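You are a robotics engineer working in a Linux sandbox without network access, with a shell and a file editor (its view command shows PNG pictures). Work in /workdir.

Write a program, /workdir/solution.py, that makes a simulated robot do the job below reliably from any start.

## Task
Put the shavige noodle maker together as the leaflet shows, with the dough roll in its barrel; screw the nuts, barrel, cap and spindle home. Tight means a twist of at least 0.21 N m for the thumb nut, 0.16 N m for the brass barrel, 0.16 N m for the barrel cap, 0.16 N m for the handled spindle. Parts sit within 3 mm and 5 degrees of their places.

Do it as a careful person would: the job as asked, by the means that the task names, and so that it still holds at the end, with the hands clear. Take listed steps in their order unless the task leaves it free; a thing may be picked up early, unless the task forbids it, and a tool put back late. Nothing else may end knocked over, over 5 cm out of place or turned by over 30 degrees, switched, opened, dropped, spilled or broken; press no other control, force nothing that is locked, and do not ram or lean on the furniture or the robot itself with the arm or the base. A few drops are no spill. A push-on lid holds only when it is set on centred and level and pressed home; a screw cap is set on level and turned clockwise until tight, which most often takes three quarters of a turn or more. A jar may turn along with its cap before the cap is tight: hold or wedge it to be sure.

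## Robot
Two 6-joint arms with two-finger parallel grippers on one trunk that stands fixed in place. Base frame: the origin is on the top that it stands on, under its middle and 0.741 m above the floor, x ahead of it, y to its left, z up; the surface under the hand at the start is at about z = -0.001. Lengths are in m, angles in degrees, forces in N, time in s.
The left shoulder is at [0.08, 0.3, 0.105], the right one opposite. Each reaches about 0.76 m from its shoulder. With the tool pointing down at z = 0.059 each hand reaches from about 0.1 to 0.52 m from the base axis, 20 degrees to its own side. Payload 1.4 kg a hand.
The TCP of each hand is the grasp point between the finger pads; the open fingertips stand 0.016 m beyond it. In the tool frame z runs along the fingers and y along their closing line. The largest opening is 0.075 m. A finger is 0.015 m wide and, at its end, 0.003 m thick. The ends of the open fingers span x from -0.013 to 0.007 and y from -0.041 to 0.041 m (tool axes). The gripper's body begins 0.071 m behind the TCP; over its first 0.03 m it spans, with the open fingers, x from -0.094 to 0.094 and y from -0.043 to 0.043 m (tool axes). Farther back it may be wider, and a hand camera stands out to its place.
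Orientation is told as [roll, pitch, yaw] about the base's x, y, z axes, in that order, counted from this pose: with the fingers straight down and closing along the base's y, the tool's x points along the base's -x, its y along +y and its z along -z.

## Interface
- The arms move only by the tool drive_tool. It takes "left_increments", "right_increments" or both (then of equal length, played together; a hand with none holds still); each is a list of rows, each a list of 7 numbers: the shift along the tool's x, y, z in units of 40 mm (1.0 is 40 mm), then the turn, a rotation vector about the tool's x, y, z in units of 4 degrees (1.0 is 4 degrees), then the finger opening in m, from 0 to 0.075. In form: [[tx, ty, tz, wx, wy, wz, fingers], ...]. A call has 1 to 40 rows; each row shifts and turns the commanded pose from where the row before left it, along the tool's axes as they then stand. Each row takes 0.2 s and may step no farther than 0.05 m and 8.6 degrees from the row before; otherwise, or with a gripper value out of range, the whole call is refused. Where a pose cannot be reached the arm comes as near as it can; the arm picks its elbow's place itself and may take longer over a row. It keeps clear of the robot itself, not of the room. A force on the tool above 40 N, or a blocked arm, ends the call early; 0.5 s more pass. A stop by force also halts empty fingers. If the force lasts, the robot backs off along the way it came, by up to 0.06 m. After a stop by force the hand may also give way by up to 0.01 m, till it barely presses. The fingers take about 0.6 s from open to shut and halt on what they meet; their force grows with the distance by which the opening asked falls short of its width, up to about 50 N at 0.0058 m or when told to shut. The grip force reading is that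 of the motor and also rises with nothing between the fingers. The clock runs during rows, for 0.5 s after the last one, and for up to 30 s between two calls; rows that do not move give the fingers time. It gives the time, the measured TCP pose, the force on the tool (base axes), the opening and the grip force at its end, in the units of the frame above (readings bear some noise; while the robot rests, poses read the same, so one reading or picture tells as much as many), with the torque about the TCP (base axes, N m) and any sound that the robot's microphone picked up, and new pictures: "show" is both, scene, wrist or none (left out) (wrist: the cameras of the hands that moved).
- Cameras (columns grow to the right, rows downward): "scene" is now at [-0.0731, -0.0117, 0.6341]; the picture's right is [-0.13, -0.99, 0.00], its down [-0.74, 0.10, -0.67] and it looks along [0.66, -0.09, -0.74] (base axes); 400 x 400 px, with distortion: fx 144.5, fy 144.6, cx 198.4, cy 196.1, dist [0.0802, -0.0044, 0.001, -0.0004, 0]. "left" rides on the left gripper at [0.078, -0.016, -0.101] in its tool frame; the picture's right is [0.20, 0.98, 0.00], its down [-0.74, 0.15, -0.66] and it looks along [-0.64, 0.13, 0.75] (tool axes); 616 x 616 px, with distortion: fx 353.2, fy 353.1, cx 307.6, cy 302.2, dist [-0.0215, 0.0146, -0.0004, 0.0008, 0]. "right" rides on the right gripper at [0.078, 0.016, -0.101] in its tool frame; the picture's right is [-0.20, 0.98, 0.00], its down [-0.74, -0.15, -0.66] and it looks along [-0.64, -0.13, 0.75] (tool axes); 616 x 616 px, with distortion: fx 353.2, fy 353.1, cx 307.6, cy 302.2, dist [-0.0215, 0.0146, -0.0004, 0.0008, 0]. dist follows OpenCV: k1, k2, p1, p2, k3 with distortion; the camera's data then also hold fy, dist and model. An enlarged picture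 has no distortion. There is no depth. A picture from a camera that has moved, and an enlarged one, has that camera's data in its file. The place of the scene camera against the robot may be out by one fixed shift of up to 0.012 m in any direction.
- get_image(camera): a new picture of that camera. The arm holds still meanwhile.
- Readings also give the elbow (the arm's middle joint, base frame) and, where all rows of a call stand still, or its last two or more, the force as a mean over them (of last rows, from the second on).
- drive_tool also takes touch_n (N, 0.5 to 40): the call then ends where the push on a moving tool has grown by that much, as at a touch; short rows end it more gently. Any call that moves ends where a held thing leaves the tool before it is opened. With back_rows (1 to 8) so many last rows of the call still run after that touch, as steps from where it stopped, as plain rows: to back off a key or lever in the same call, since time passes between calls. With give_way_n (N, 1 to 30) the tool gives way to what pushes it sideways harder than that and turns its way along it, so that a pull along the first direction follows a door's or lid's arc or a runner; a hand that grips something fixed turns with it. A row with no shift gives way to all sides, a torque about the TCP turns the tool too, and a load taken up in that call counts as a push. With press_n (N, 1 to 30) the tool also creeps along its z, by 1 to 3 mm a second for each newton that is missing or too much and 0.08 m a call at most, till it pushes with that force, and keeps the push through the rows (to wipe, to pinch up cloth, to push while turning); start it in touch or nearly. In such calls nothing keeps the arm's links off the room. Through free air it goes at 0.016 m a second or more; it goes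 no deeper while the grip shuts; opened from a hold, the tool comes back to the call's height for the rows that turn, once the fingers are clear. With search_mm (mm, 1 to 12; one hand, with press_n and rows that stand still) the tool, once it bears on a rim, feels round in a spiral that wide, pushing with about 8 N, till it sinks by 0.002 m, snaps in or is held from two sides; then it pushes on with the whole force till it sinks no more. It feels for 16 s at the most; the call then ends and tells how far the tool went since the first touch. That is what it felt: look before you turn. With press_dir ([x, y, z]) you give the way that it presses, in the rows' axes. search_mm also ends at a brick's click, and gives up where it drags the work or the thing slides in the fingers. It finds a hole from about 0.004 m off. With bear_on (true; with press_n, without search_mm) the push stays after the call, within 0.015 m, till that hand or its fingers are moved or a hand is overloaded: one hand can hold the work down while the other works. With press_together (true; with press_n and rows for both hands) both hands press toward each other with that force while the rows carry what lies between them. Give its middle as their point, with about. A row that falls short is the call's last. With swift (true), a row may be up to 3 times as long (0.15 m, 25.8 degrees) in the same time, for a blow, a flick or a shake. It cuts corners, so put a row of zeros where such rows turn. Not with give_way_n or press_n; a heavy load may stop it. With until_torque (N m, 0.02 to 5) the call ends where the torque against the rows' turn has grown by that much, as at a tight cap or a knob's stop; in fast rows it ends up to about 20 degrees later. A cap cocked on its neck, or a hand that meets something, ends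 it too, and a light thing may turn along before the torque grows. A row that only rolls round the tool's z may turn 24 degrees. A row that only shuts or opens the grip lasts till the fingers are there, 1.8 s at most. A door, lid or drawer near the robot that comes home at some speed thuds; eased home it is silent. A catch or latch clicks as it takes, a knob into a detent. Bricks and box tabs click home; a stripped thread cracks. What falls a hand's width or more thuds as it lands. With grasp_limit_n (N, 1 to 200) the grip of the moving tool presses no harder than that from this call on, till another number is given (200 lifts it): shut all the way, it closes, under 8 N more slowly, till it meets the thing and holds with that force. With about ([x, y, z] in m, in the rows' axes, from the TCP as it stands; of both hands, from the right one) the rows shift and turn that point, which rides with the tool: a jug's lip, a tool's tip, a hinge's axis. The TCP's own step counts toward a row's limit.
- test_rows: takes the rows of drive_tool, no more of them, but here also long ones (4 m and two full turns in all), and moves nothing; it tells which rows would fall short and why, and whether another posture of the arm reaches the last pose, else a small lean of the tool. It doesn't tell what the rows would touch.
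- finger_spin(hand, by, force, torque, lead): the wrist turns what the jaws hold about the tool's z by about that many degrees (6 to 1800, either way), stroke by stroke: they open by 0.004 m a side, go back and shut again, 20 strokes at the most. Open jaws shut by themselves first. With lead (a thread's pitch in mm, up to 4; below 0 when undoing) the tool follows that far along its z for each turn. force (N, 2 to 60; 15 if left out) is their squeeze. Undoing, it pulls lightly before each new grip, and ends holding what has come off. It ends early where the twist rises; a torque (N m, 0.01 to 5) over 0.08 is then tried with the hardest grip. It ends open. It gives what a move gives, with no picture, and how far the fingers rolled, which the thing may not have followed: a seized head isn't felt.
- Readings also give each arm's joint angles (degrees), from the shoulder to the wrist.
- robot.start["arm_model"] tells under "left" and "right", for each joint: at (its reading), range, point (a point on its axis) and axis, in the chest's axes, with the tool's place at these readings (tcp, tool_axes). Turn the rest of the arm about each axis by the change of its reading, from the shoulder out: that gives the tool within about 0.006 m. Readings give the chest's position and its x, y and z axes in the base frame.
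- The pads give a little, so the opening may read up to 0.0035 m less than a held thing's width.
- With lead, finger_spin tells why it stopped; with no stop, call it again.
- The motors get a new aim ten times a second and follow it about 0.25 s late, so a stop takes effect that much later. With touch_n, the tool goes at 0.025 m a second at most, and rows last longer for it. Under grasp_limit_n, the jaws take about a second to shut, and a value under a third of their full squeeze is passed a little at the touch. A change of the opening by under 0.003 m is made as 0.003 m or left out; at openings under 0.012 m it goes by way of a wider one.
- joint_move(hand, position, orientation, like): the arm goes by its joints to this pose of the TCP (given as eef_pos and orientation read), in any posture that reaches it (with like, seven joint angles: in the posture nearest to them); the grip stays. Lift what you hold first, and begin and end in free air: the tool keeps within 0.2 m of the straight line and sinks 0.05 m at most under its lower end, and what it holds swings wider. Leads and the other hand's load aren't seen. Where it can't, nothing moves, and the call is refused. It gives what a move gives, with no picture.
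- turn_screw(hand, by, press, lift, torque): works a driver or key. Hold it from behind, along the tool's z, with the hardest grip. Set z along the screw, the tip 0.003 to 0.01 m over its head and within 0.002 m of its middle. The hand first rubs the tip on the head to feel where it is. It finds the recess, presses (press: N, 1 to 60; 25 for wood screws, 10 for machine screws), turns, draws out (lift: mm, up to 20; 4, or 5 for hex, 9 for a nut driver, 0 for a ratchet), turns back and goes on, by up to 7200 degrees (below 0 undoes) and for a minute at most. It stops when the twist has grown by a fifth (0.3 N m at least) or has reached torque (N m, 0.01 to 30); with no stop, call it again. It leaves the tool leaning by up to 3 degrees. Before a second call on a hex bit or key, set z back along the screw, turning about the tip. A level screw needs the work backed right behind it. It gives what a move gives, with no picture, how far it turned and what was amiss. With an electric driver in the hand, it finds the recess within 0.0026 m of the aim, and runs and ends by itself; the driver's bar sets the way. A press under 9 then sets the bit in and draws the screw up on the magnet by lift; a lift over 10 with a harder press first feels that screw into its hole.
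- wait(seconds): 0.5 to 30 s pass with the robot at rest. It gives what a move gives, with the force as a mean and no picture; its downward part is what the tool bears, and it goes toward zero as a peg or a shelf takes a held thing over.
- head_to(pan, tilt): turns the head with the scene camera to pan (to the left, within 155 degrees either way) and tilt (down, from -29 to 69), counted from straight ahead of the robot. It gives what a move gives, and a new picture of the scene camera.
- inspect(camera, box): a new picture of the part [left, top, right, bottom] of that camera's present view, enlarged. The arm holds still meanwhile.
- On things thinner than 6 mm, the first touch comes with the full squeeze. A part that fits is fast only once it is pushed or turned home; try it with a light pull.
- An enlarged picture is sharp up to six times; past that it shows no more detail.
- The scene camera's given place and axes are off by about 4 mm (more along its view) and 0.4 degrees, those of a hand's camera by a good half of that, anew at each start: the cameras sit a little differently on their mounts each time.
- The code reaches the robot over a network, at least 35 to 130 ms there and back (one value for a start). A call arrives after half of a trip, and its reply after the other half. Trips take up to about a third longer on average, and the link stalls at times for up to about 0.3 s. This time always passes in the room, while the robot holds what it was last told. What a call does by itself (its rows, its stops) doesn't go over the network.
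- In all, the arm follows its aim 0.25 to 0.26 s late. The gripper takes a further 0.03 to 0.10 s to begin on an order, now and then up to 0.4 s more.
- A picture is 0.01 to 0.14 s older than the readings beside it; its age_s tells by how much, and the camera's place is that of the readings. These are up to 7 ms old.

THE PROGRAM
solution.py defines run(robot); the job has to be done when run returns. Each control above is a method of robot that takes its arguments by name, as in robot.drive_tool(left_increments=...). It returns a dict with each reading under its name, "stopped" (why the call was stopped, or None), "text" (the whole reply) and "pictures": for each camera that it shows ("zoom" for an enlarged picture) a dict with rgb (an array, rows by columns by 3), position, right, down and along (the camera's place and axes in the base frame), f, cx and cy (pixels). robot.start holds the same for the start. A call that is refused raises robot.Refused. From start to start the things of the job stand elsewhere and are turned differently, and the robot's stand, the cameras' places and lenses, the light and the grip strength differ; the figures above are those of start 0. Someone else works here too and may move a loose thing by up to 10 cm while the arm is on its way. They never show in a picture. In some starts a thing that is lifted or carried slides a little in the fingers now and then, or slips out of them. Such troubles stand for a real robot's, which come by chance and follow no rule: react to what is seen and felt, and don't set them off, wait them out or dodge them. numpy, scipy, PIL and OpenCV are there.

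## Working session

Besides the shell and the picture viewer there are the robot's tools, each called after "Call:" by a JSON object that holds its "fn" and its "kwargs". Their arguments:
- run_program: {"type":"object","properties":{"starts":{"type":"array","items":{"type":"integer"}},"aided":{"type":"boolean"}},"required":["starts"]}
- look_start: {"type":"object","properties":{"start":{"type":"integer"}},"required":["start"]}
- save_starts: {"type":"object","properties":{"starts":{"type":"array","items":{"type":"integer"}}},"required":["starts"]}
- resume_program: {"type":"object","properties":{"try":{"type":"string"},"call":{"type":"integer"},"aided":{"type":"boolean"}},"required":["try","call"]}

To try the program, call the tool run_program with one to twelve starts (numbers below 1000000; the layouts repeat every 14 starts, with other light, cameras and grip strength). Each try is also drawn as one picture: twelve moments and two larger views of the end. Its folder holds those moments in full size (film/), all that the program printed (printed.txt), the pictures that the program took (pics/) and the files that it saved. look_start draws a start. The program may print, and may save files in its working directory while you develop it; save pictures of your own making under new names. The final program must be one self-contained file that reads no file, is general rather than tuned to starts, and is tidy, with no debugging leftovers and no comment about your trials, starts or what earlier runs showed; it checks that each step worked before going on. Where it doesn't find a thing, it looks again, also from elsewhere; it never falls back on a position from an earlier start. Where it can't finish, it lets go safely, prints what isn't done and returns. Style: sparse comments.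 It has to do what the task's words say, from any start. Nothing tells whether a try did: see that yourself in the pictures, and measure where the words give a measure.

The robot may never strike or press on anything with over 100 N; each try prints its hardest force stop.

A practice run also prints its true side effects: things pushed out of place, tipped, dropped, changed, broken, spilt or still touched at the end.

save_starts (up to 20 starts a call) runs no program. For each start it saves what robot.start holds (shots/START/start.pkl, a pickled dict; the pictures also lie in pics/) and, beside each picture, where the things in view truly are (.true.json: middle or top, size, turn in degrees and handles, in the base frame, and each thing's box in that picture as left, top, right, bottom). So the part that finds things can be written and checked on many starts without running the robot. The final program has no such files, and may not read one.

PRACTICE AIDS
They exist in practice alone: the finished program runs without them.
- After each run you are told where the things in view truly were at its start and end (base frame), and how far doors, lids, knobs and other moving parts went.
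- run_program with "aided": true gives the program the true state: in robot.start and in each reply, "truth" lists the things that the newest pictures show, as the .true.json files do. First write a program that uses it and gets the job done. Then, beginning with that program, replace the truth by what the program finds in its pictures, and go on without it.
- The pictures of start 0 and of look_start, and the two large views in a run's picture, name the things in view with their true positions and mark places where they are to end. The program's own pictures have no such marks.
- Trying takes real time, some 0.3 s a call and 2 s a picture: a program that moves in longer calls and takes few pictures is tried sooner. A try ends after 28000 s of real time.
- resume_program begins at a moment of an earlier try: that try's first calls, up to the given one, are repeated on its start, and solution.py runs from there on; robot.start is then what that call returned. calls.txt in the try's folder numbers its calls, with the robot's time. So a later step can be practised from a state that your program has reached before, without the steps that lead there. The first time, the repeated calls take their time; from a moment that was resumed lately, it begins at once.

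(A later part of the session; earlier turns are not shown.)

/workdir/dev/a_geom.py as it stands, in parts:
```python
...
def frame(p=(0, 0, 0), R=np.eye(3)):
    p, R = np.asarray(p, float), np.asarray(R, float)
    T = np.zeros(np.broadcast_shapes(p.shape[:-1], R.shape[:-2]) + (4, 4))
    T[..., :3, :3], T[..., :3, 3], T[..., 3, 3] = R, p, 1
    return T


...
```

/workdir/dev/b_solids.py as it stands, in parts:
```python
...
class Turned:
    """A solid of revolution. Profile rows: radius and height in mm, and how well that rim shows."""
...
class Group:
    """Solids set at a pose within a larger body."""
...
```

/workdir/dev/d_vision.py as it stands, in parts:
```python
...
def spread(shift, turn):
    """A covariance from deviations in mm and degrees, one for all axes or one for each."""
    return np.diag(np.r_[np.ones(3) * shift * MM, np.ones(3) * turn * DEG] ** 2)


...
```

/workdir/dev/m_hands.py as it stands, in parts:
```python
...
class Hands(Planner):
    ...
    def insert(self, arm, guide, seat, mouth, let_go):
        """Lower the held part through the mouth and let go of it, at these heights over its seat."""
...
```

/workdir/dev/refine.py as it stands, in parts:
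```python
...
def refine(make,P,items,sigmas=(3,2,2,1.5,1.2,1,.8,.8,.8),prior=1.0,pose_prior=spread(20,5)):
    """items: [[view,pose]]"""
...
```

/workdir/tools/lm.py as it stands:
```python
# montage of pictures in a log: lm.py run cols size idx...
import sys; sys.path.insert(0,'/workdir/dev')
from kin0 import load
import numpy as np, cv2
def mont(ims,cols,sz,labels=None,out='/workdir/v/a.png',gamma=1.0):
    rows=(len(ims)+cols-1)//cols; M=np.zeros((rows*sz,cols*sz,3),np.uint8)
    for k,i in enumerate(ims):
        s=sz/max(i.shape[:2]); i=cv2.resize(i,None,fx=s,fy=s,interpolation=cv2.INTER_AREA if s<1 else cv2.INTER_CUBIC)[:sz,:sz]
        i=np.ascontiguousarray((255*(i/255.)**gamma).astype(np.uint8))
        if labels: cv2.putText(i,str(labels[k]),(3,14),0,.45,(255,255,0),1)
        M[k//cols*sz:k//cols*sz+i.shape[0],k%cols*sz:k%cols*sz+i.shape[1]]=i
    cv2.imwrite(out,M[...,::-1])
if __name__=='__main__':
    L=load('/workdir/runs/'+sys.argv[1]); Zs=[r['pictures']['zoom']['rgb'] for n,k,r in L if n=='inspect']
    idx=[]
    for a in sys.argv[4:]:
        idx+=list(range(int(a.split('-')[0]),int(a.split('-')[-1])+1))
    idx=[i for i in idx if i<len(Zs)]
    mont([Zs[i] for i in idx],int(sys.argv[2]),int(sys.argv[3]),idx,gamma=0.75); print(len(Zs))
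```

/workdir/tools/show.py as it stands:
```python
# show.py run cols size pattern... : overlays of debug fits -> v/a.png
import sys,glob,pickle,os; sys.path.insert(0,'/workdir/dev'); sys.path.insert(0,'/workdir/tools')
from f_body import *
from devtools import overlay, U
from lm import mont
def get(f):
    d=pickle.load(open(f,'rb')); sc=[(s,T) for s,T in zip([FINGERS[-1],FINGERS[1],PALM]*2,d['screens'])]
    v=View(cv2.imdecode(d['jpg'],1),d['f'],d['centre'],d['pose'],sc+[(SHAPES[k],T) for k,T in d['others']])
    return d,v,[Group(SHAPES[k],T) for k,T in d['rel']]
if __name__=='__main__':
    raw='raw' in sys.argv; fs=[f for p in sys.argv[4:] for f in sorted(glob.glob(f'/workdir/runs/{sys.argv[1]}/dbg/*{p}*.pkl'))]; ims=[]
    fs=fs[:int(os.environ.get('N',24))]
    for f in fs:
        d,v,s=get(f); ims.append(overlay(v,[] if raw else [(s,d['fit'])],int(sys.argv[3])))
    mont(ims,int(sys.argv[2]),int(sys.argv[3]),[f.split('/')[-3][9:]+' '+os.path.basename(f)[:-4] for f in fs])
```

Call:
{"fn": "run_program", "kwargs": {"starts": [0,2,4,5,7,10]}}

```text
start 0: the program ran to its end; ended at 1067 s after 611 calls; force stops 0; side effects: none; picture: runs/036_start0/film.png
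truly, at the start (base frame, m): steel catch cup middle [0.34, -0.192, 0.014], turned 87.0 degrees; teak leg middle [0.177, 0.008, 0.029], turned 170.0 degrees; teak leg middle [0.254, 0.278, 0.029], turned -34.0 degrees; teak leg middle [0.476, 0.079, 0.029], turned -93.0 degrees; three-armed collar middle [0.462, 0.184, 0.009], turned 80.0 degrees; noodle sieve middle [0.323, -0.452, 0.005], turned -163.0 degrees; steamed dough roll middle [0.482, -0.155, 0.019], turned 80.0 degrees; teak piston middle [0.398, -0.321, 0.011], turned 92.0 degrees; thumb nut middle [0.19, 0.081, 0.007], turned 49.0 degrees; thumb nut middle [0.323, 0.135, 0.007], turned 34.0 degrees; thumb nut middle [0.204, -0.104, 0.007], turned -110.0 degrees; brass barrel middle [0.5, -0.427, 0.026], turned -151.0 degrees; barrel cap middle [0.149, -0.191, 0.019], turned -68.0 degrees; handled spindle middle [0.192, -0.314, 0.009], turned -76.0 degrees; masoor dal cup middle [0.345, 0.345, 0.019], turned 87.0 degrees; window cup lid middle [0.425, 0.341, 0.009], turned 87.0 degrees
truly, at the end (base frame, m): steel catch cup middle [0.329, -0.05, 0.026], turned 65.0 degrees; teak leg middle [0.293, -0.105, 0.041], turned 137.0 degrees; teak leg middle [0.299, 0.009, 0.041], turned -102.0 degrees; teak leg middle [0.395, -0.053, 0.041], turned -101.0 degrees; three-armed collar middle [0.32, -0.035, 0.081], turned 27.0 degrees; steamed dough roll middle [0.33, -0.047, 0.159], turned 64.0 degrees; teak piston middle [0.398, -0.321, 0.011], turned 92.0 degrees; thumb nut middle [0.293, -0.105, 0.087], turned 2.0 degrees; thumb nut middle [0.299, 0.009, 0.087], turned -3.0 degrees; brass barrel middle [0.328, -0.05, 0.116], turned 159.0 degrees; barrel cap middle [0.149, -0.191, 0.019], turned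 -68.0 degrees; handled spindle middle [0.192, -0.314, 0.009], turned -76.0 degrees; tiffin tin middle [0.015, -0.672, 0.022], turned 87.0 degrees; tiffin tin middle [0.023, -0.522, 0.022], turned 87.0 degrees
Stopped: no hand can bring the dough to its place.
Not done: dough, piston, cap, spindle.
real 1737 cpu 133 414852
411 698s TROUBLE stopped in row 4 (right hand): the held thing left the tool; the commanded pose is now the me
577 987s TROUBLE the dough does not sit right
610 1028s TROUBLE no hand can bring the dough to its place
610 1028s TROUBLE no hand can bring the dough to its place
610 1028s TROUBLE no hand can bring the dough to its place
610 1028s TROUBLE no hand can bring the dough to its place
610 1028s TROUBLE no hand can bring the dough to its place
610 1028s TROUBLE no hand can bring the dough to its place

start 2: the program ran to its end; ended at 1795 s after 797 calls; force stops 0; side effects: none; picture: runs/036_start2/film.png
truly, at the start (base frame, m): steel catch cup middle [0.297, -0.411, 0.01], turned -12.0 degrees; teak leg middle [0.455, -0.182, 0.025], turned 80.0 degrees; teak leg middle [0.162, -0.125, 0.025], turned 62.0 degrees; teak leg middle [0.224, -0.122, 0.025], turned 27.0 degrees; three-armed collar middle [0.432, -0.017, 0.005], turned 174.0 degrees; noodle sieve middle [0.065, -0.455, 0.001], turned 86.0 degrees; steamed dough roll middle [0.21, -0.551, 0.013], turned -131.0 degrees; teak piston middle [0.205, -0.461, 0.008], turned -39.0 degrees; thumb nut middle [0.223, 0.063, 0.003], turned 135.0 degrees; thumb nut middle [0.178, -0.204, 0.003], turned -64.0 degrees; thumb nut middle [0.116, -0.193, 0.003], turned -155.0 degrees; brass barrel middle [0.329, -0.124, 0.023], turned -176.0 degrees; barrel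 cap middle [0.343, -0.671, 0.016], turned -145.0 degrees; handled spindle middle [0.505, -0.64, 0.005], turned 174.0 degrees; chilli powder cup middle [0.431, 0.285, 0.015], turned 84.0 degrees; cardamom cup middle [0.351, 0.293, 0.015], turned 84.0 degrees
truly, at the end (base frame, m): steel catch cup middle [0.299, -0.257, 0.022], turned 19.0 degrees; teak leg middle [0.259, -0.311, 0.037], turned 57.0 degrees; teak leg middle [0.275, -0.197, 0.037], turned 10.0 degrees; three-armed collar middle [0.289, -0.272, 0.077], turned 142.0 degrees; steamed dough roll middle [0.302, -0.257, 0.156], turned -62.0 degrees; teak piston middle [0.205, -0.461, 0.008], turned -39.0 degrees; thumb nut middle [0.259, -0.31, 0.083], turned 51.0 degrees; thumb nut middle [0.274, -0.197, 0.083], turned -173.0 degrees; brass barrel middle [0.299, -0.259, 0.113], turned -129.0 degrees; barrel cap middle [0.343, -0.671, 0.016], turned -145.0 degrees; handled spindle middle [0.505, -0.64, 0.005], turned 174.0 degrees; tiffin tin middle [-0.031, -0.716, 0.019], turned 84.0 degrees; tiffin tin middle [-0.046, -0.865, 0.019], turned 84.0 degrees; tiffin tin middle [0.12, -0.732, 0.019], turned 84.0 degrees
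Stopped: no hand can bring the dough to its place.
Not done: dough, piston, cap, spindle.
real 2187 cpu 220 466600
254 404s TROUBLE the right arm did not get where it was sent
255 405s TROUBLE the right arm did not get where it was sent
518 868s TROUBLE the dough does not sit right
623 1214s TROUBLE no dough is to be found
724 1548s TROUBLE the right arm did not get where it was sent
796 1757s TROUBLE no hand can bring the dough to its place
796 1757s TROUBLE no hand can bring the dough to its place
796 1757s TROUBLE no hand can bring the dough to its place
796 1757s TROUBLE no hand can bring the dough to its place

start 4: the program ran to its end; ended at 1112 s after 709 calls; force stops 0; side effects: none; picture: runs/036_start4/film.png
truly, at the start (base frame, m): steel catch cup middle [0.164, -0.524, 0.007], turned 132.0 degrees; teak leg middle [0.212, 0.07, 0.022], turned 26.0 degrees; teak leg middle [0.011, -0.119, 0.022], turned 62.0 degrees; teak leg middle [0.124, 0.101, 0.022], turned 124.0 degrees; three-armed collar middle [0.387, -0.009, 0.002], turned -87.0 degrees; noodle sieve middle [0.259, -0.472, -0.002], turned 129.0 degrees; steamed dough roll middle [0.352, -0.438, 0.012], turned 169.0 degrees; teak piston middle [0.635, -0.596, 0.005], turned 162.0 degrees; thumb nut middle [0.096, -0.11, 0.0], turned 52.0 degrees; thumb nut middle [0.146, -0.176, 0.0], turned -76.0 degrees; thumb nut middle [0.162, -0.053, 0.0], turned 166.0 degrees; brass barrel middle [0.157, -0.409, 0.02], turned -58.0 degrees; barrel cap middle [0.435, -0.639, 0.013], turned -131.0 degrees; handled spindle middle [0.618, -0.473, 0.037], turned 64.0 degrees; chilli powder cup middle [0.341, 0.305, 0.012], turned 96.0 degrees; window cup lid middle [0.42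, 0.314, 0.002], turned 96.0 degrees
truly, at the end (base frame, m): steel catch cup middle [0.33, -0.252, 0.019], turned -158.0 degrees; teak leg middle [0.293, -0.197, 0.034], turned -17.0 degrees; teak leg middle [0.394, -0.248, 0.034], turned -15.0 degrees; teak leg middle [0.299, -0.311, 0.034], turned 28.0 degrees; three-armed collar middle [0.345, -0.251, 0.074], turned -86.0 degrees; thumb nut middle [0.292, -0.197, 0.08], turned -11.0 degrees; thumb nut middle [0.299, -0.311, 0.08], turned -131.0 degrees; brass barrel middle [0.329, -0.252, 0.11], turned -174.0 degrees; barrel cap middle [0.329, -0.252, 0.156], turned -91.0 degrees; handled spindle middle [0.329, -0.252, 0.194], turned 54.0 degrees; tiffin tin middle [0.104, -0.771, 0.016], turned 96.0 degrees
The noodle maker is put together.
real 2017 cpu 83 399060
450 754s TROUBLE the collar is not where it was

start 5: the program ran to its end; ended at 258 s after 147 calls; force stops 0; side effects: none; picture: runs/036_start5/film.png
truly, at the start (base frame, m): steel catch cup middle [0.25, -0.513, 0.009], turned -161.0 degrees; teak leg middle [0.426, -0.238, 0.024], turned -178.0 degrees; teak leg middle [0.388, -0.007, 0.024], turned -121.0 degrees; teak leg middle [0.101, -0.096, 0.024], turned 180.0 degrees; three-armed collar middle [0.375, -0.142, 0.004], turned 177.0 degrees; noodle sieve middle [0.165, -0.242, 0.0], turned -179.0 degrees; steamed dough roll middle [0.42, -0.699, 0.012], turned -137.0 degrees; teak piston middle [0.144, -0.652, 0.007], turned -137.0 degrees; thumb nut middle [0.514, -0.095, 0.002], turned 51.0 degrees; thumb nut middle [0.207, -0.071, 0.002], turned -141.0 degrees; thumb nut middle [0.173, -0.385, 0.002], turned 74.0 degrees; brass barrel middle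 [0.331, -0.619, 0.022], turned -23.0 degrees; barrel cap middle [0.066, -0.524, 0.015], turned -158.0 degrees; handled spindle middle [0.554, -0.653, 0.004], turned -67.0 degrees; chilli powder cup middle [0.388, 0.212, 0.014], turned 88.0 degrees; round spice tin middle [0.317, 0.369, 0.027], turned -92.0 degrees
truly, at the end (base frame, m): steel catch cup middle [0.25, -0.513, 0.009], turned -161.0 degrees; teak leg middle [0.426, -0.238, 0.024], turned -178.0 degrees; teak leg middle [0.388, -0.007, 0.024], turned -121.0 degrees; teak leg middle [0.101, -0.096, 0.024], turned 180.0 degrees; three-armed collar middle [0.375, -0.142, 0.004], turned 177.0 degrees; noodle sieve middle [0.165, -0.242, 0.0], turned -179.0 degrees; steamed dough roll middle [0.42, -0.699, 0.012], turned -137.0 degrees; teak piston middle [0.144, -0.652, 0.007], turned -137.0 degrees; thumb nut middle [0.514, -0.095, 0.002], turned 51.0 degrees; thumb nut middle [0.207, -0.071, 0.002], turned -141.0 degrees; thumb nut middle [0.173, -0.385, 0.002], turned 74.0 degrees; brass barrel middle [0.331, -0.619, 0.022], turned -23.0 degrees; handled spindle middle [0.554, -0.653, 0.004], turned -67.0 degrees; press base middle [0.297, -0.341, 0.042], turned -92.0 degrees; blue saucer middle [0.418, -0.504, -0.004], turned 88.0 degrees; leaflet middle [0.598, -0.349, 0.127], turned -92.0 degrees
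Stopped: a pose is out of reach.
Stopped: a pose is out of reach.
Not done: cup, leg, leg, leg, collar, nut, nut, nut, sieve, barrel, dough, piston, cap, spindle.
real 240 cpu 23 398884
72 124s TROUBLE a pose is out of reach
147 258s TROUBLE a pose is out of reach
147 258s TROUBLE a pose is out of reach
147 258s TROUBLE a pose is out of reach
147 258s TROUBLE a pose is out of reach
147 258s TROUBLE a pose is out of reach
147 258s TROUBLE a pose is out of reach

start 7: the program ran to its end; ended at 848 s after 456 calls; force stops 0; side effects: none; picture: runs/036_start7/film.png
truly, at the start (base frame, m): steel catch cup middle [0.142, -0.109, 0.009], turned 3.0 degrees; teak leg middle [0.161, 0.021, 0.024], turned 36.0 degrees; teak leg middle [0.234, 0.156, 0.024], turned -38.0 degrees; teak leg middle [0.202, -0.123, 0.024], turned 86.0 degrees; three-armed collar middle [0.389, 0.185, 0.004], turned -48.0 degrees; noodle sieve middle [0.376, -0.274, 0.0], turned 32.0 degrees; steamed dough roll middle [0.482, -0.058, 0.012], turned 60.0 degrees; thumb nut middle [0.198, 0.098, 0.002], turned -78.0 degrees; thumb nut middle [0.134, 0.246, 0.002], turned -115.0 degrees; thumb nut middle [0.056, 0.124, 0.002], turned 172.0 degrees; brass barrel middle [0.286, -0.172, 0.032], turned 86.0 degrees; barrel cap middle [0.274, -0.257, 0.015], turned -161.0 degrees; handled spindle middle [0.497, -0.364, 0.004], turned -87.0 degrees; window cup lid middle [0.404, 0.362, 0.004], turned 91.0 degrees; masoor dal cup middle [0.324, 0.361, 0.014], turned 91.0 degrees; spindle holder middle [0.506, -0.308, 0.012], turned 104.0 degrees
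truly, at the end (base frame, m): steel catch cup middle [0.333, -0.033, 0.021], turned -117.0 degrees; teak leg middle [0.399, -0.033, 0.036], turned 6.0 degrees; teak leg middle [0.299, 0.023, 0.036], turned -50.0 degrees; teak leg middle [0.3, -0.091, 0.036], turned 86.0 degrees; three-armed collar middle [0.349, -0.033, 0.076], turned -90.0 degrees; noodle sieve middle [0.376, -0.274, 0.0], turned 32.0 degrees; steamed dough roll middle [0.482, -0.058, 0.012], turned 60.0 degrees; teak piston middle [0.166, -0.381, 0.007], turned -169.0 degrees; thumb nut middle [0.195, 0.098, 0.007], turned -111.0 degrees; thumb nut middle [0.398, -0.034, 0.082], turned -61.0 degrees; thumb nut middle [0.299, 0.023, 0.082], turned 149.0 degrees; brass barrel middle [0.286, -0.172, 0.032], turned 86.0 degrees; barrel cap middle [0.274, -0.257, 0.015], turned -161.0 degrees; handled spindle middle [0.497, -0.364, 0.004], turned -87.0 degrees; tiffin tin middle [0.059, -0.675, 0.018], turned 91.0 degrees; tiffin tin middle [0.057, -0.525, 0.018], turned 91.0 degrees
Stopped: no hand can bring the nut to its place.
Not done: nut, sieve, barrel, dough, piston, cap, spindle.
real 1129 cpu 126 399008
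284 481s TROUBLE the fingers did not close on the nut
319 540s TROUBLE the right arm did not get where it was sent
454 809s TROUBLE no hand can bring the nut to its place
454 809s TROUBLE no hand can bring the nut to its place
454 809s TROUBLE no hand can bring the nut to its place
454 809s TROUBLE no hand can bring the nut to its place
454 809s TROUBLE no hand can bring the nut to its place
454 809s TROUBLE no hand can bring the nut to its place
454 809s TROUBLE no hand can bring the nut to its place

start 10: the program ran to its end; ended at 1115 s after 686 calls; force stops 0; side effects: none; picture: runs/036_start10/film.png
truly, at the start (base frame, m): steel catch cup middle [0.058, -0.578, 0.013], turned -86.0 degrees; teak leg middle [0.243, -0.066, 0.028], turned 138.0 degrees; teak leg middle [0.42, -0.02, 0.028], turned -164.0 degrees; teak leg middle [0.222, -0.191, 0.028], turned 34.0 degrees; three-armed collar middle [0.424, -0.134, 0.008], turned -13.0 degrees; noodle sieve middle [0.211, -0.526, 0.004], turned 36.0 degrees; steamed dough roll middle [0.446, -0.312, 0.016], turned -173.0 degrees; teak piston middle [0.16, -0.649, 0.011], turned -163.0 degrees; thumb nut middle [0.251, -0.015, 0.006], turned 111.0 degrees; thumb nut middle [0.168, -0.1, 0.006], turned -85.0 degrees; thumb nut middle [0.155, -0.446, 0.006], turned -122.0 degrees; brass barrel middle [0.321, -0.475, 0.036], turned 100.0 degrees; barrel cap middle [0.291, -0.581, 0.019], turned 82.0 degrees; handled spindle middle [0.405, -0.646, 0.037], turned -2.0 degrees; chilli powder cup middle [0.411, 0.215, 0.018], turned 88.0 degrees; round spice tin middle [0.341, 0.372, 0.031], turned -92.0 degrees
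truly, at the end (base frame, m): steel catch cup middle [0.322, -0.337, 0.025], turned 4.0 degrees; teak leg middle [0.291, -0.279, 0.04], turned 95.0 degrees; teak leg middle [0.388, -0.339, 0.04], turned 150.0 degrees; teak leg middle [0.287, -0.394, 0.04], turned -7.0 degrees; three-armed collar middle [0.338, -0.338, 0.08], turned -91.0 degrees; thumb nut middle [0.287, -0.393, 0.086], turned 1.0 degrees; thumb nut middle [0.291, -0.279, 0.086], turned -153.0 degrees; thumb nut middle [0.388, -0.339, 0.086], turned 11.0 degrees; brass barrel middle [0.322, -0.338, 0.116], turned 118.0 degrees; barrel cap middle [0.322, -0.338, 0.162], turned 120.0 degrees; handled spindle middle [0.322, -0.338, 0.2], turned 19.0 degrees
The noodle maker is put together.
real 2143 cpu 72 398800
```

```bash
cd /workdir && cp -r dev bak/dev_ctx6a; sed -n '/STEP 10/,$p' runs/036_start0/log.txt | head -70 | cut -c1-130
```

```text
550 957s STEP 10 dough
550 957s move dough goal 1 lean 22.5 38.0 cost 1.23 0.23 3.81 0.0
553 961s    check dough score 0.66 seen 0.83 [-4.35  0.54  0.33 -0.46  4.76 -0.  ]
556 964s    check dough score 0.71 seen 0.83 [-0.06 -1.15 -0.5  -0.21  0.12 -0.  ]
556 964s miss [ 0.88 -0.32 -1.12  0.1   0.05  0.  ]
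557 965s miss [ 0.61 -0.18  1.77  0.11  0.21  0.01]
558 966s miss [ 0.45 -0.24  1.48  0.08  0.3  -0.26]
559 967s miss [ 0.8   0.37  1.22  0.28  0.21 -0.12]
561 970s shut 33.7
564 974s    held dough score 0.75 seen 0.89 [ 3.55  3.28 -6.11  1.3  -0.6  -0.01]
564 974s    target barrel score 0.76 seen 0.70 [ 0.84 -0.01 -0.84  0.04 -0.27 -0.  ]
566 975s    held dough score 0.73 seen 0.90 [ 0.04  0.06  0.01  0.05 -0.   -0.  ]
566 975s    target barrel score 0.74 seen 0.82 [-0.79 -0.36  0.4  -0.09  0.23 -0.  ]
566 975s align [ 0.13  0.12  1.77  0.14 -0.04  0.  ]
568 976s    held dough score 0.72 seen 0.90 [-0.09 -0.17  0.02 -0.34  0.22  0.  ]
568 976s    target barrel score 0.73 seen 0.69 [ 0.08  0.44 -0.29  0.13 -0.04  0.  ]
568 976s enter [-0.03  0.05  5.49  1.39 -1.27  0.  ] [-2.2 -2.6 -1.7]
569 978s lowered [-7.91 -8.01 -6.58 -1.98  2.13 -0.  ] [5.9 6.6 5.1]
575 983s    target barrel score 0.64 seen 1.00 [-0.38 -0.22  0.09 -0.18  0.21 -0.  ]
575 983s    gauge dough score 0.16 seen 0.49 [ 1.74 -0.26 10.33  0.98  0.79  0.  ]
577 987s    target barrel score 0.63 seen 0.97 [ 0.16 -0.67  0.02  0.03 -0.13 -0.  ]
577 987s    gauge dough score 0.15 seen 0.35 [ 0.24 -1.24  2.87  4.94  2.08  0.03]
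577 987s TROUBLE the dough does not sit right
610 1028s found dough 0.83 [ 661.9  -957.1    17.57] [ 0.81 -0.59 -0.03]
610 1028s TROUBLE no hand can bring the dough to its place
610 1028s TROUBLE no hand can bring the dough to its place
610 1028s TROUBLE no hand can bring the dough to its place
610 1028s TROUBLE no hand can bring the dough to its place
610 1028s TROUBLE no hand can bring the dough to its place
610 1028s TROUBLE no hand can bring the dough to its place
```

View /workdir/runs/036_start10/film.png

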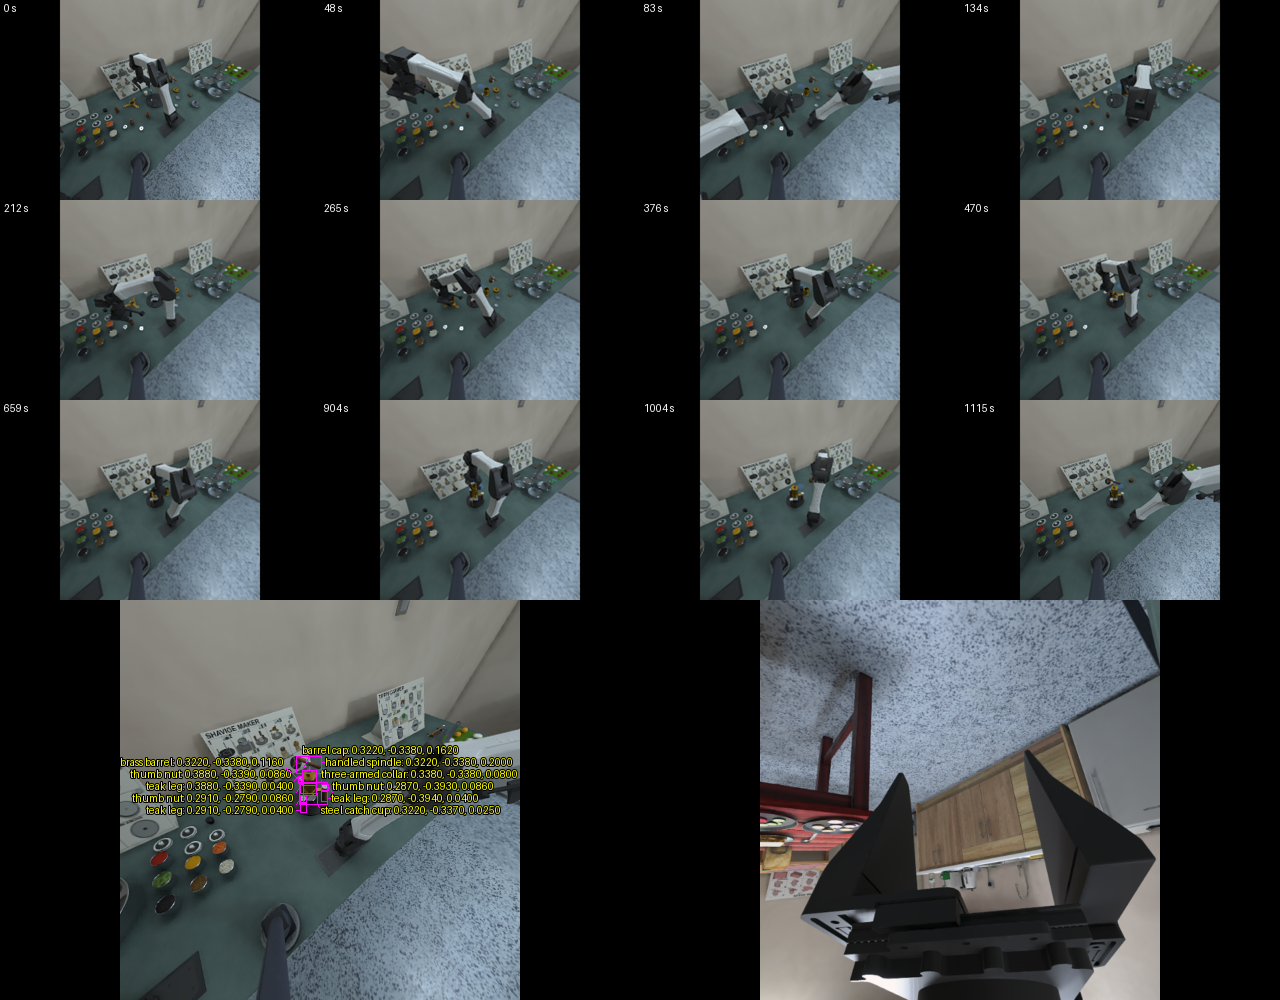

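```bash
cd /workdir && for s in 2 4 10; do echo == $s; sed -n '/STEP 10/,$p' runs/036_start$s/log.txt | sed '/STEP 11/q' | grep -v target | head -24 | cut -c1-130; done; python tools/show.py 036_start0 4 400 check_dough held_dough gauge_dough
```

```text
== 2
487 836s STEP 10 dough
487 836s move dough goal 1 lean 22.5 38.0 cost 0.56 0.23 3.47 0.0
490 843s    check dough score 0.76 seen 1.00 [ 0.16 -2.81 -1.31 -0.39  0.02  0.  ]
492 845s    check dough score 0.60 seen 1.00 [ 0.37  0.62 -0.29  0.22 -0.14 -0.  ]
492 845s miss [ 2.11 -1.35  1.55 -0.19 -0.22 -0.17]
493 846s miss [-0.07 -0.1   0.35  0.07  0.42 -0.16]
494 848s shut 33.9
497 852s    held dough score 0.79 seen 0.87 [ 5.72 -0.02 -3.07 -0.62 -1.08  0.01]
499 854s    held dough score 0.79 seen 0.86 [-0.05  0.06  0.05  0.08  0.06 -0.  ]
499 854s align [ 2.29  1.17  0.82  0.02 -0.21 -0.  ]
501 854s    held dough score 0.78 seen 0.86 [-0.01 -0.02  0.04 -0.04 -0.03  0.  ]
501 854s align [ 0.53  1.12  1.93 -0.05 -0.55 -0.  ]
503 855s    held dough score 0.76 seen 0.86 [ 0.   -0.01  0.01 -0.01 -0.06 -0.  ]
503 855s align [-0.73  0.58 -0.54 -0.45 -0.09  0.  ]
505 856s    held dough score 0.77 seen 0.86 [-0.05 -0.01  0.03 -0.01  0.05  0.  ]
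505 856s align [ 0.4   0.76  0.86 -0.81 -0.76 -0.  ]
507 857s    held dough score 0.78 seen 0.86 [ 0.01 -0.01 -0.    0.02 -0.02 -0.  ]
507 857s align [-0.04  0.7  -0.72 -0.05  0.36  0.  ]
509 858s    held dough score 0.77 seen 0.73 [-0.29 -0.03  0.16 -0.04  0.15  0.  ]
509 858s enter [ 1.19  0.71  5.23 -0.01 -1.99 -0.01] [1.2 1.  3.4]
510 860s lowered [-10.4   -1.45  -5.54  -0.49   2.77   0.01] [3.8 0.3 3.5]
516 865s    gauge dough score 0.11 seen 0.41 [ 0.27 -0.99  8.99  2.52  1.47 -0.  ]
518 868s    gauge dough score 0.21 seen 0.53 [-1.06  2.14  8.44 -1.93  2.73  0.01]
518 868s TROUBLE the dough does not sit right
== 4
476 814s STEP 10 dough
476 814s move dough goal 1 lean 22.5 38.0 cost 1.05 0.23 3.34 0.0
479 821s    check dough score 0.83 seen 0.93 [-0.57  1.49  0.16  1.45 -0.93 -0.  ]
481 823s    check dough score 0.76 seen 0.94 [-0.13  0.26  0.46  0.1   0.06 -0.  ]
481 823s miss [ 0.37  1.93  1.28  0.33  0.31 -0.04]
482 824s miss [ 2.15 -1.35  1.77 -0.66 -0.   -0.14]
483 825s miss [-0.36  0.44 -0.43 -0.11  0.79 -0.1 ]
484 827s shut 33.9
487 831s    held dough score 0.79 seen 0.86 [ 5.33 -1.06 -3.95 -0.8  -0.91  0.01]
489 832s    held dough score 0.77 seen 0.86 [ 0.03  0.03 -0.04  0.01  0.    0.  ]
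489 832s align [ 1.18  0.08 -0.53  0.    0.07  0.  ]
491 833s    held dough score 0.79 seen 0.86 [-0.05  0.02  0.05  0.    0.02  0.  ]
491 833s align [ 1.11  0.2   0.05  0.14 -0.33  0.  ]
493 834s    held dough score 0.78 seen 0.86 [ 0.01 -0.02 -0.03  0.04  0.05 -0.  ]
493 834s align [-0.61 -0.07  0.2   0.07 -0.28 -0.  ]
495 835s    held dough score 0.82 seen 0.86 [-0.05  0.01  0.08 -0.03 -0.13  0.  ]
495 835s enter [-1.74 -0.27  4.29  0.41 -1.72 -0.  ] [2.8 0.7 2.6]
496 837s lowered [-2.98 -0.55  0.1  -0.04  0.62  0.  ] [6.  1.9 5.7]
502 842s    gauge dough score 0.96 seen 0.31 [-3.46 -0.13 -1.17 -2.01  9.39 -0.  ]
502 842s off seat dough [-3.46  0.24 -1.17] 9.61
502 842s SAVE 11
502 842s STEP 11 piston
== 10
484 836s STEP 10 dough
484 836s move dough goal 1 lean 15.0 38.0 cost 0.94 0.21 3.99 0.0
487 840s    check dough score 0.66 seen 0.76 [ 2.54  1.85 -4.03  0.67 -0.68  0.  ]
489 842s    check dough score 0.48 seen 0.74 [-0.74 -0.41  1.07 -0.43  0.57 -0.  ]
489 842s miss [ 0.57 -0.46  0.84  0.18 -0.2  -0.1 ]
490 844s shut 33.3
493 850s    held dough score 0.64 seen 0.82 [ 1.28 -1.42  2.05  0.23  0.13 -0.  ]
495 851s    held dough score 0.61 seen 0.81 [ 0.11  0.02 -0.08  0.08 -0.04 -0.  ]
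495 851s align [ 1.37 -1.04 -0.86 -0.38 -0.2   0.  ]
497 852s    held dough score 0.61 seen 0.81 [ 0.06 -0.02 -0.13 -0.    0.12 -0.  ]
497 852s align [-1.   -0.28  0.54 -0.27 -0.72  0.  ]
499 853s    held dough score 0.62 seen 0.81 [-0.06 -0.01  0.11 -0.01 -0.07  0.  ]
499 853s align [-0.82  0.31  0.42 -0.1  -0.68  0.  ]
501 854s    held dough score 0.60 seen 0.81 [ 0.02  0.02 -0.04  0.02  0.04 -0.  ]
501 854s align [ 1.27 -0.3  -0.86 -0.15 -0.35  0.  ]
503 855s    held dough score 0.62 seen 0.81 [ 0.05 -0.02 -0.07 -0.02  0.03  0.  ]
503 855s align [-0.49  0.28  0.12 -0.08 -0.83  0.  ]
505 856s    held dough score 0.64 seen 0.81 [-0.01 -0.    0.07 -0.   -0.06 -0.  ]
505 856s enter [-0.01  0.11  5.14 -0.33 -2.41  0.  ] [ 0.7 -0.8  2.8]
506 858s lowered [-9.81  1.87 -1.64  0.29  2.38 -0.  ] [ 6.8 -0.5  4.3]
512 863s    gauge dough score 0.89 seen 0.36 [-3.18  1.36 -1.15  3.53  9.41 -0.  ]
512 863s off seat dough [-3.38  0.73 -1.15] 10.05
512 863s SAVE 11
512 863s STEP 11 piston
```

View /workdir/v/a.png

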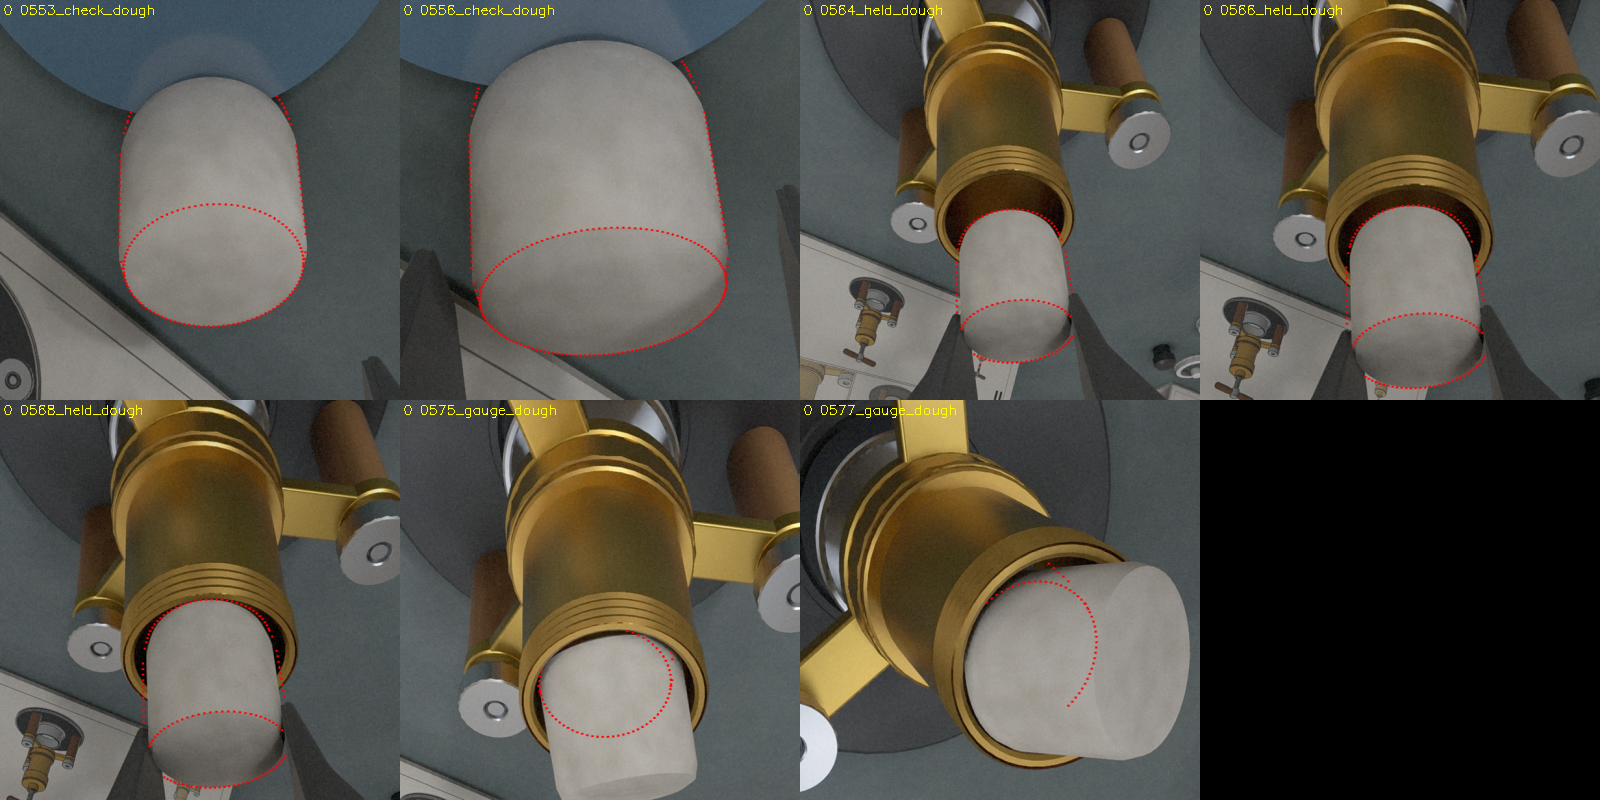

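```bash
cd /workdir && cat dev/refine.py; N=8 python tools/show.py '036_start[24]' 4 480 check_dough 0487_held_dough 0497_held_dough gauge_dough raw
```

```text
from dbg import *
from scipy.spatial import cKDTree
def refine(make,P,items,sigmas=(3,2,2,1.5,1.2,1,.8,.8,.8),prior=1.0,pose_prior=spread(20,5)):
    """items: [[view,pose]]"""
    keys=list(P); n=len(keys); P0=dict(P)
    for sg in sigmas:
        S=make(**P); Sd=[make(**{**P,k:P[k]+1e-4}) for k in keys]
        H=np.eye(n)/prior**2; g=np.array([P0[k]-P[k] for k in keys])/prior**2; keep=[]; sc=[]
        for it in items:
            v,T=it; o=Outline(S,T,v,3); Jp=[]
            for s in Sd:
                o2=Outline(s,T,v,3); d,i=cKDTree(o2.pixels).query(o.pixels)
                Jp.append(((o2.pixels[i]-o.pixels)*o.normals).sum(1)/1e-4*(d<0.01))
            Jp=np.array(Jp).T; J=np.einsum('nk,nkj->nj',o.normals,o.flow)
            off,st=v.edges_across(o.pixels,o.normals,int(3*sg)+2)
            l=st*np.exp(-.5*(off/sg)**2); tot=l.sum(1); m=(l*off).sum(1)/(tot+1e-9); w=o.weights*tot/(tot+.15)/sg**2*0.3
            sc.append(np.average((st*np.exp(-.5*(off/1.3)**2)).max(1),weights=o.weights))
            A=np.linalg.inv(J.T@(J*w[:,None])+inv(pose_prior)); B=J.T@(Jp*w[:,None]); a=J.T@(w*m)
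            H+=Jp.T@(Jp*w[:,None])-B.T@A@B; g+=Jp.T@(w*m)-B.T@A@a; keep.append((A,B,a))
        d=np.linalg.solve(H,g)
        for k,x in zip(keys,d): P[k]+=x
        for it,(A,B,a) in zip(items,keep): it[1]=nudged(it[1],A@(a-B@d))
    print('score %.2f'%np.mean(sc),' '.join('%s=%.2f(%.2f)'%(k,P[k],s) for k,s in zip(keys,np.sqrt(np.diag(inv(H))))))
    return P
def profile_image(items,rr,zz,at=np.eye(4),solids=None,res=.1):
    r=np.arange(*rr,res)*MM; z=np.arange(*zz,res)[::-1]*MM; R,Zz=np.meshgrid(r,z); acc=np.zeros(R.shape); n=0
    for v,T in items:
        for a in np.arange(0,360,6)*DEG:
            u=v.project(apply(T@at,np.stack([R*np.cos(a),R*np.sin(a),Zz],-1))); u2=v.project(apply(T@at,np.stack([R*np.cos(a+1e-4),R*np.sin(a+1e-4),Zz],-1)))
            t=unit(u2-u); gx,gy=(cv2.remap(g,u.astype(np.float32),None,cv2.INTER_LINEAR) for g in (v.gx,v.gy))
            ac=norm(gx*t[...,1:]-gy*t[...,:1],axis=2); al=norm(gx*t[...,:1]+gy*t[...,1:],axis=2)
            p=np.maximum(ac-4*al,0); acc+=p/(p+10*v.grain)
    im=np.repeat((255*(acc/acc.max())**1.5).astype(np.uint8)[...,None],3,2)
    for x in range(int(np.ceil(rr[0]/5))*5,int(rr[1]),5): im[::4,int((x-rr[0])/res)]=(0,90,200); cv2.putText(im,str(x),(int((x-rr[0])/res),im.shape[0]-3),0,.35,(0,255,255))
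    for x in range(int(np.ceil(zz[0]/5))*5,int(zz[1]),5): y=len(z)-1-int(round((x-zz[0])/res)); im[y,::4]=(0,90,200); cv2.putText(im,str(x),(0,y),0,.35,(0,255,255))
    for s in solids or []:
        for a,b in zip(s.r,s.z): cv2.circle(im,(int((a/MM-rr[0])/res),len(z)-1-int((b/MM-zz[0])/res)),1,(255,0,0),-1)
    return im
```

View /workdir/v/a.png

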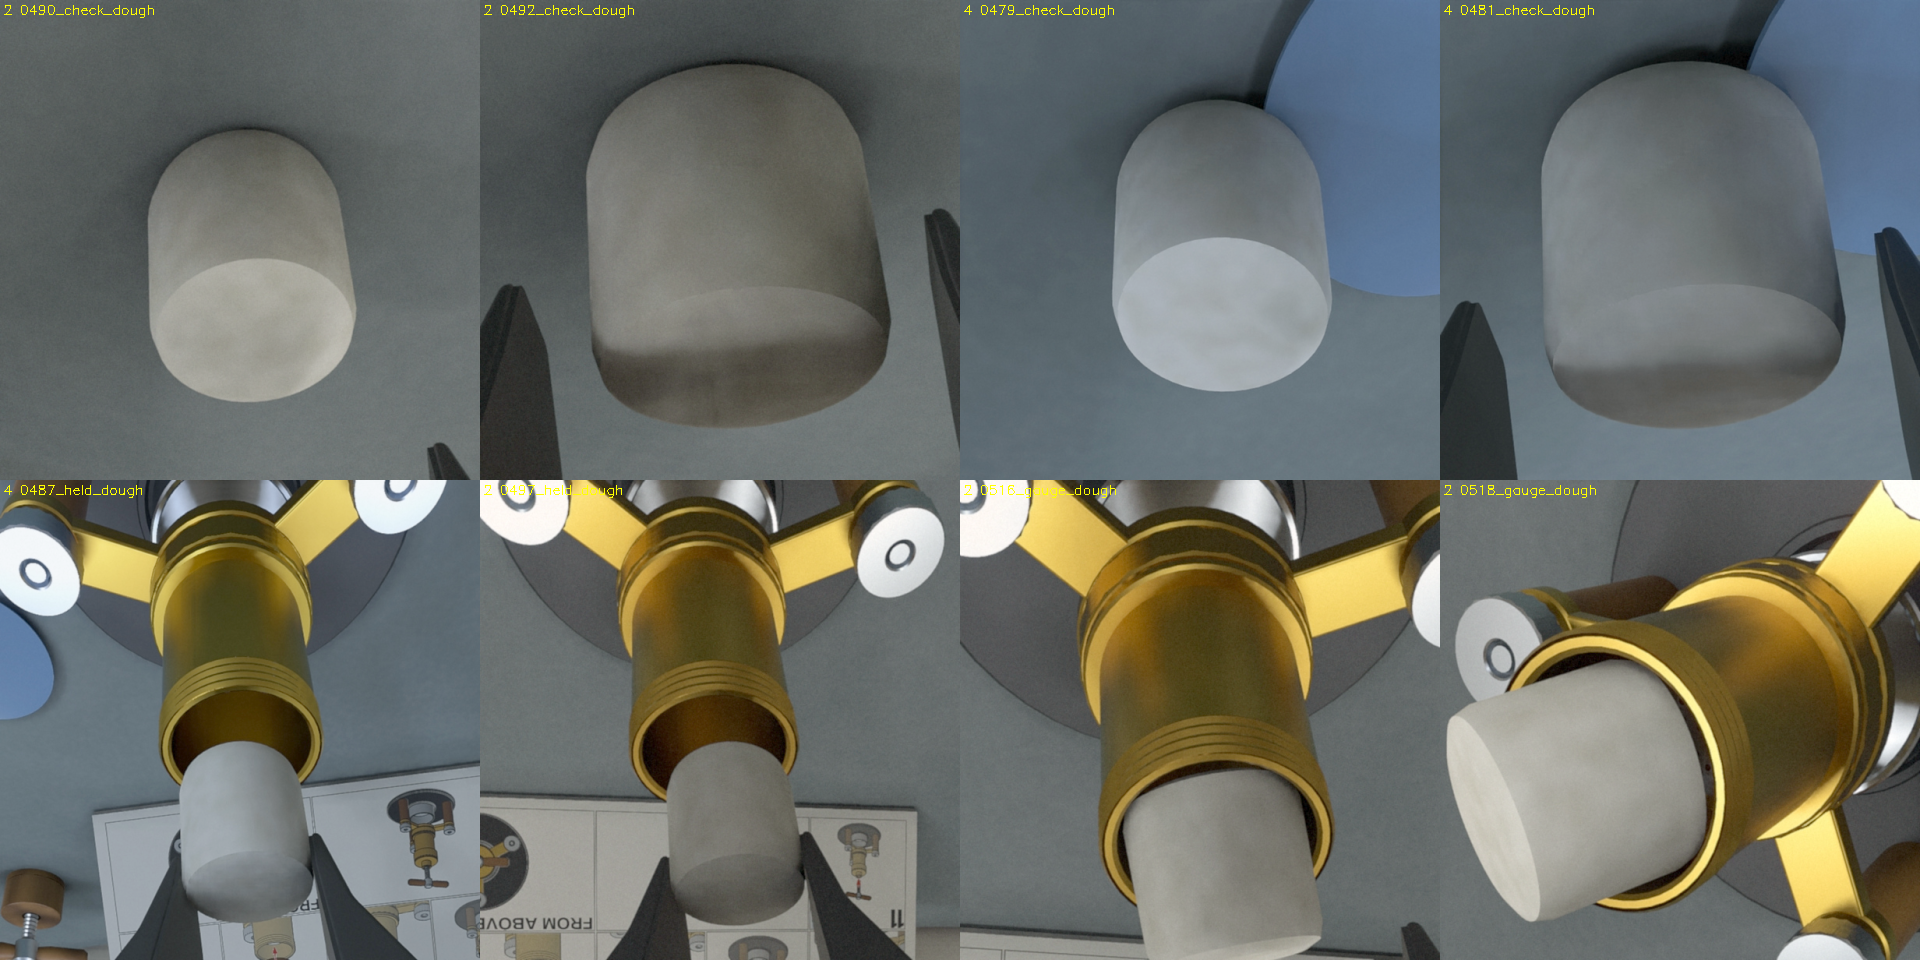

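```bash
cd /workdir && cat > /tmp/d.py <<'EOF'
import sys,glob; sys.path.insert(0,'/workdir/dev'); sys.path.insert(0,'/workdir/tools')
from show import *
from refine import refine
def make(r0,r1,z0,z1,H,R=19): return [Turned([(0,0,0),(r0,0,1),(R,z0,0),(R,H-z1,0),(r1,H,1),(0,H,0)])]
items=[]
for f in sorted(glob.glob('runs/03[26]_start*/dbg/*check_dough.pkl')):
    d,v,s=get(f)
    if d['score']>.45: items.append([v,d['fit']]); print(f,d['fit'][:3,3]/MM)
P=refine(make,dict(r0=17.3,r1=17.5,z0=5,z1=5,H=36),items)
for v,T in items: print(T[:3,3]/MM,T[:3,2])
for r in sorted(glob.glob('runs/03[26]_start*')):
    fs=sorted(glob.glob(r+'/dbg/*held_dough.pkl'))
    if not fs: continue
    d,v,s=get(fs[0]); T=d['guess']; w=norm(d['screens'][0][:3,3]-d['screens'][1][:3,3])/MM
    print(r,'width',w,(w+1.8)/38)
    def mk(sx,sy,sz): return [Group(make(**P),frame(R=np.diag([sx/19,sy/19,sz/18]))@frame((0,0,-.018)))]
    it=[[v,T@frame((0,0,.018))]]
    refine(mk,dict(sx=19,sy=17.5,sz=18),it,pose_prior=spread(.05,.1),sigmas=(5,4,3,2,2,1.5,1.2,1,.8,.8)); print(gap(T@frame((0,0,.018)),it[0][1])/U)
EOF
python /tmp/d.py
```

```text
runs/032_start10/dbg/0467_check_dough.pkl [ 449.53 -313.39   -8.73]
runs/032_start10/dbg/0469_check_dough.pkl [ 448.69 -313.49   -7.85]
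runs/036_start0/dbg/0553_check_dough.pkl [ 482.74 -153.88   -0.29]
runs/036_start0/dbg/0556_check_dough.pkl [ 482.69 -155.03   -0.79]
runs/036_start10/dbg/0487_check_dough.pkl [ 452.34 -310.57   -7.55]
runs/036_start10/dbg/0489_check_dough.pkl [ 451.6  -310.98   -6.49]
runs/036_start2/dbg/0490_check_dough.pkl [ 213.18 -553.14   -6.5 ]
runs/036_start2/dbg/0492_check_dough.pkl [ 213.55 -552.52   -6.79]
runs/036_start4/dbg/0479_check_dough.pkl [ 357.06 -435.86   -7.67]
runs/036_start4/dbg/0481_check_dough.pkl [ 356.93 -435.6    -7.21]
score 0.77 r0=16.80(0.06) r1=18.01(0.01) z0=5.65(0.10) z1=3.60(0.13) H=35.90(0.09)
[ 446.95 -315.05   -5.95] [-0.01 -0.    1.  ]
[ 447.56 -314.27   -6.96] [-0.01 -0.01  1.  ]
[ 482.67 -153.93   -0.14] [0.1  0.1  0.99]
[ 482.71 -155.02   -0.71] [0.1  0.1  0.99]
[ 449.53 -312.43   -4.61] [-0.01 -0.    1.  ]
[ 450.67 -311.65   -5.74] [-0.01 -0.    1.  ]
[ 213.15 -553.     -6.35] [0. 0. 1.]
[ 213.52 -552.43   -6.67] [-0. -0.  1.]
[ 356.8  -435.59   -7.39] [-0.1  -0.11  0.99]
[ 356.84 -435.53   -7.08] [-0.1  -0.11  0.99]
runs/032_start10 width 32.999999999999964 0.9157894736842095
score 0.25 sx=17.74(0.14) sy=17.78(0.06) sz=17.30(0.11)
[ 0.02 -0.21  0.09 -0.2   0.12 -0.  ]
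runs/036_start0 width 33.30000000000002 0.9236842105263162
score 0.30 sx=20.76(0.15) sy=17.13(0.05) sz=18.66(0.09)
[-0.22  0.06 -0.15 -0.14 -0.19 -0.01]
runs/036_start10 width 32.00000000000001 0.8894736842105264
score 0.26 sx=18.06(0.17) sy=17.62(0.06) sz=17.31(0.12)
[ 0.03 -0.15  0.08 -0.18  0.05  0.01]
runs/036_start2 width 33.399999999999984 0.9263157894736838
score 0.69 sx=18.62(0.09) sy=17.12(0.04) sz=17.71(0.05)
[ 0.22 -0.32  0.25 -0.36 -0.22  0.  ]
runs/036_start4 width 33.00000000000001 0.9157894736842106
score 0.61 sx=19.06(0.09) sy=17.29(0.05) sz=17.50(0.05)
[-0.19 -0.09 -0.26 -0.36  0.34  0.03]
```

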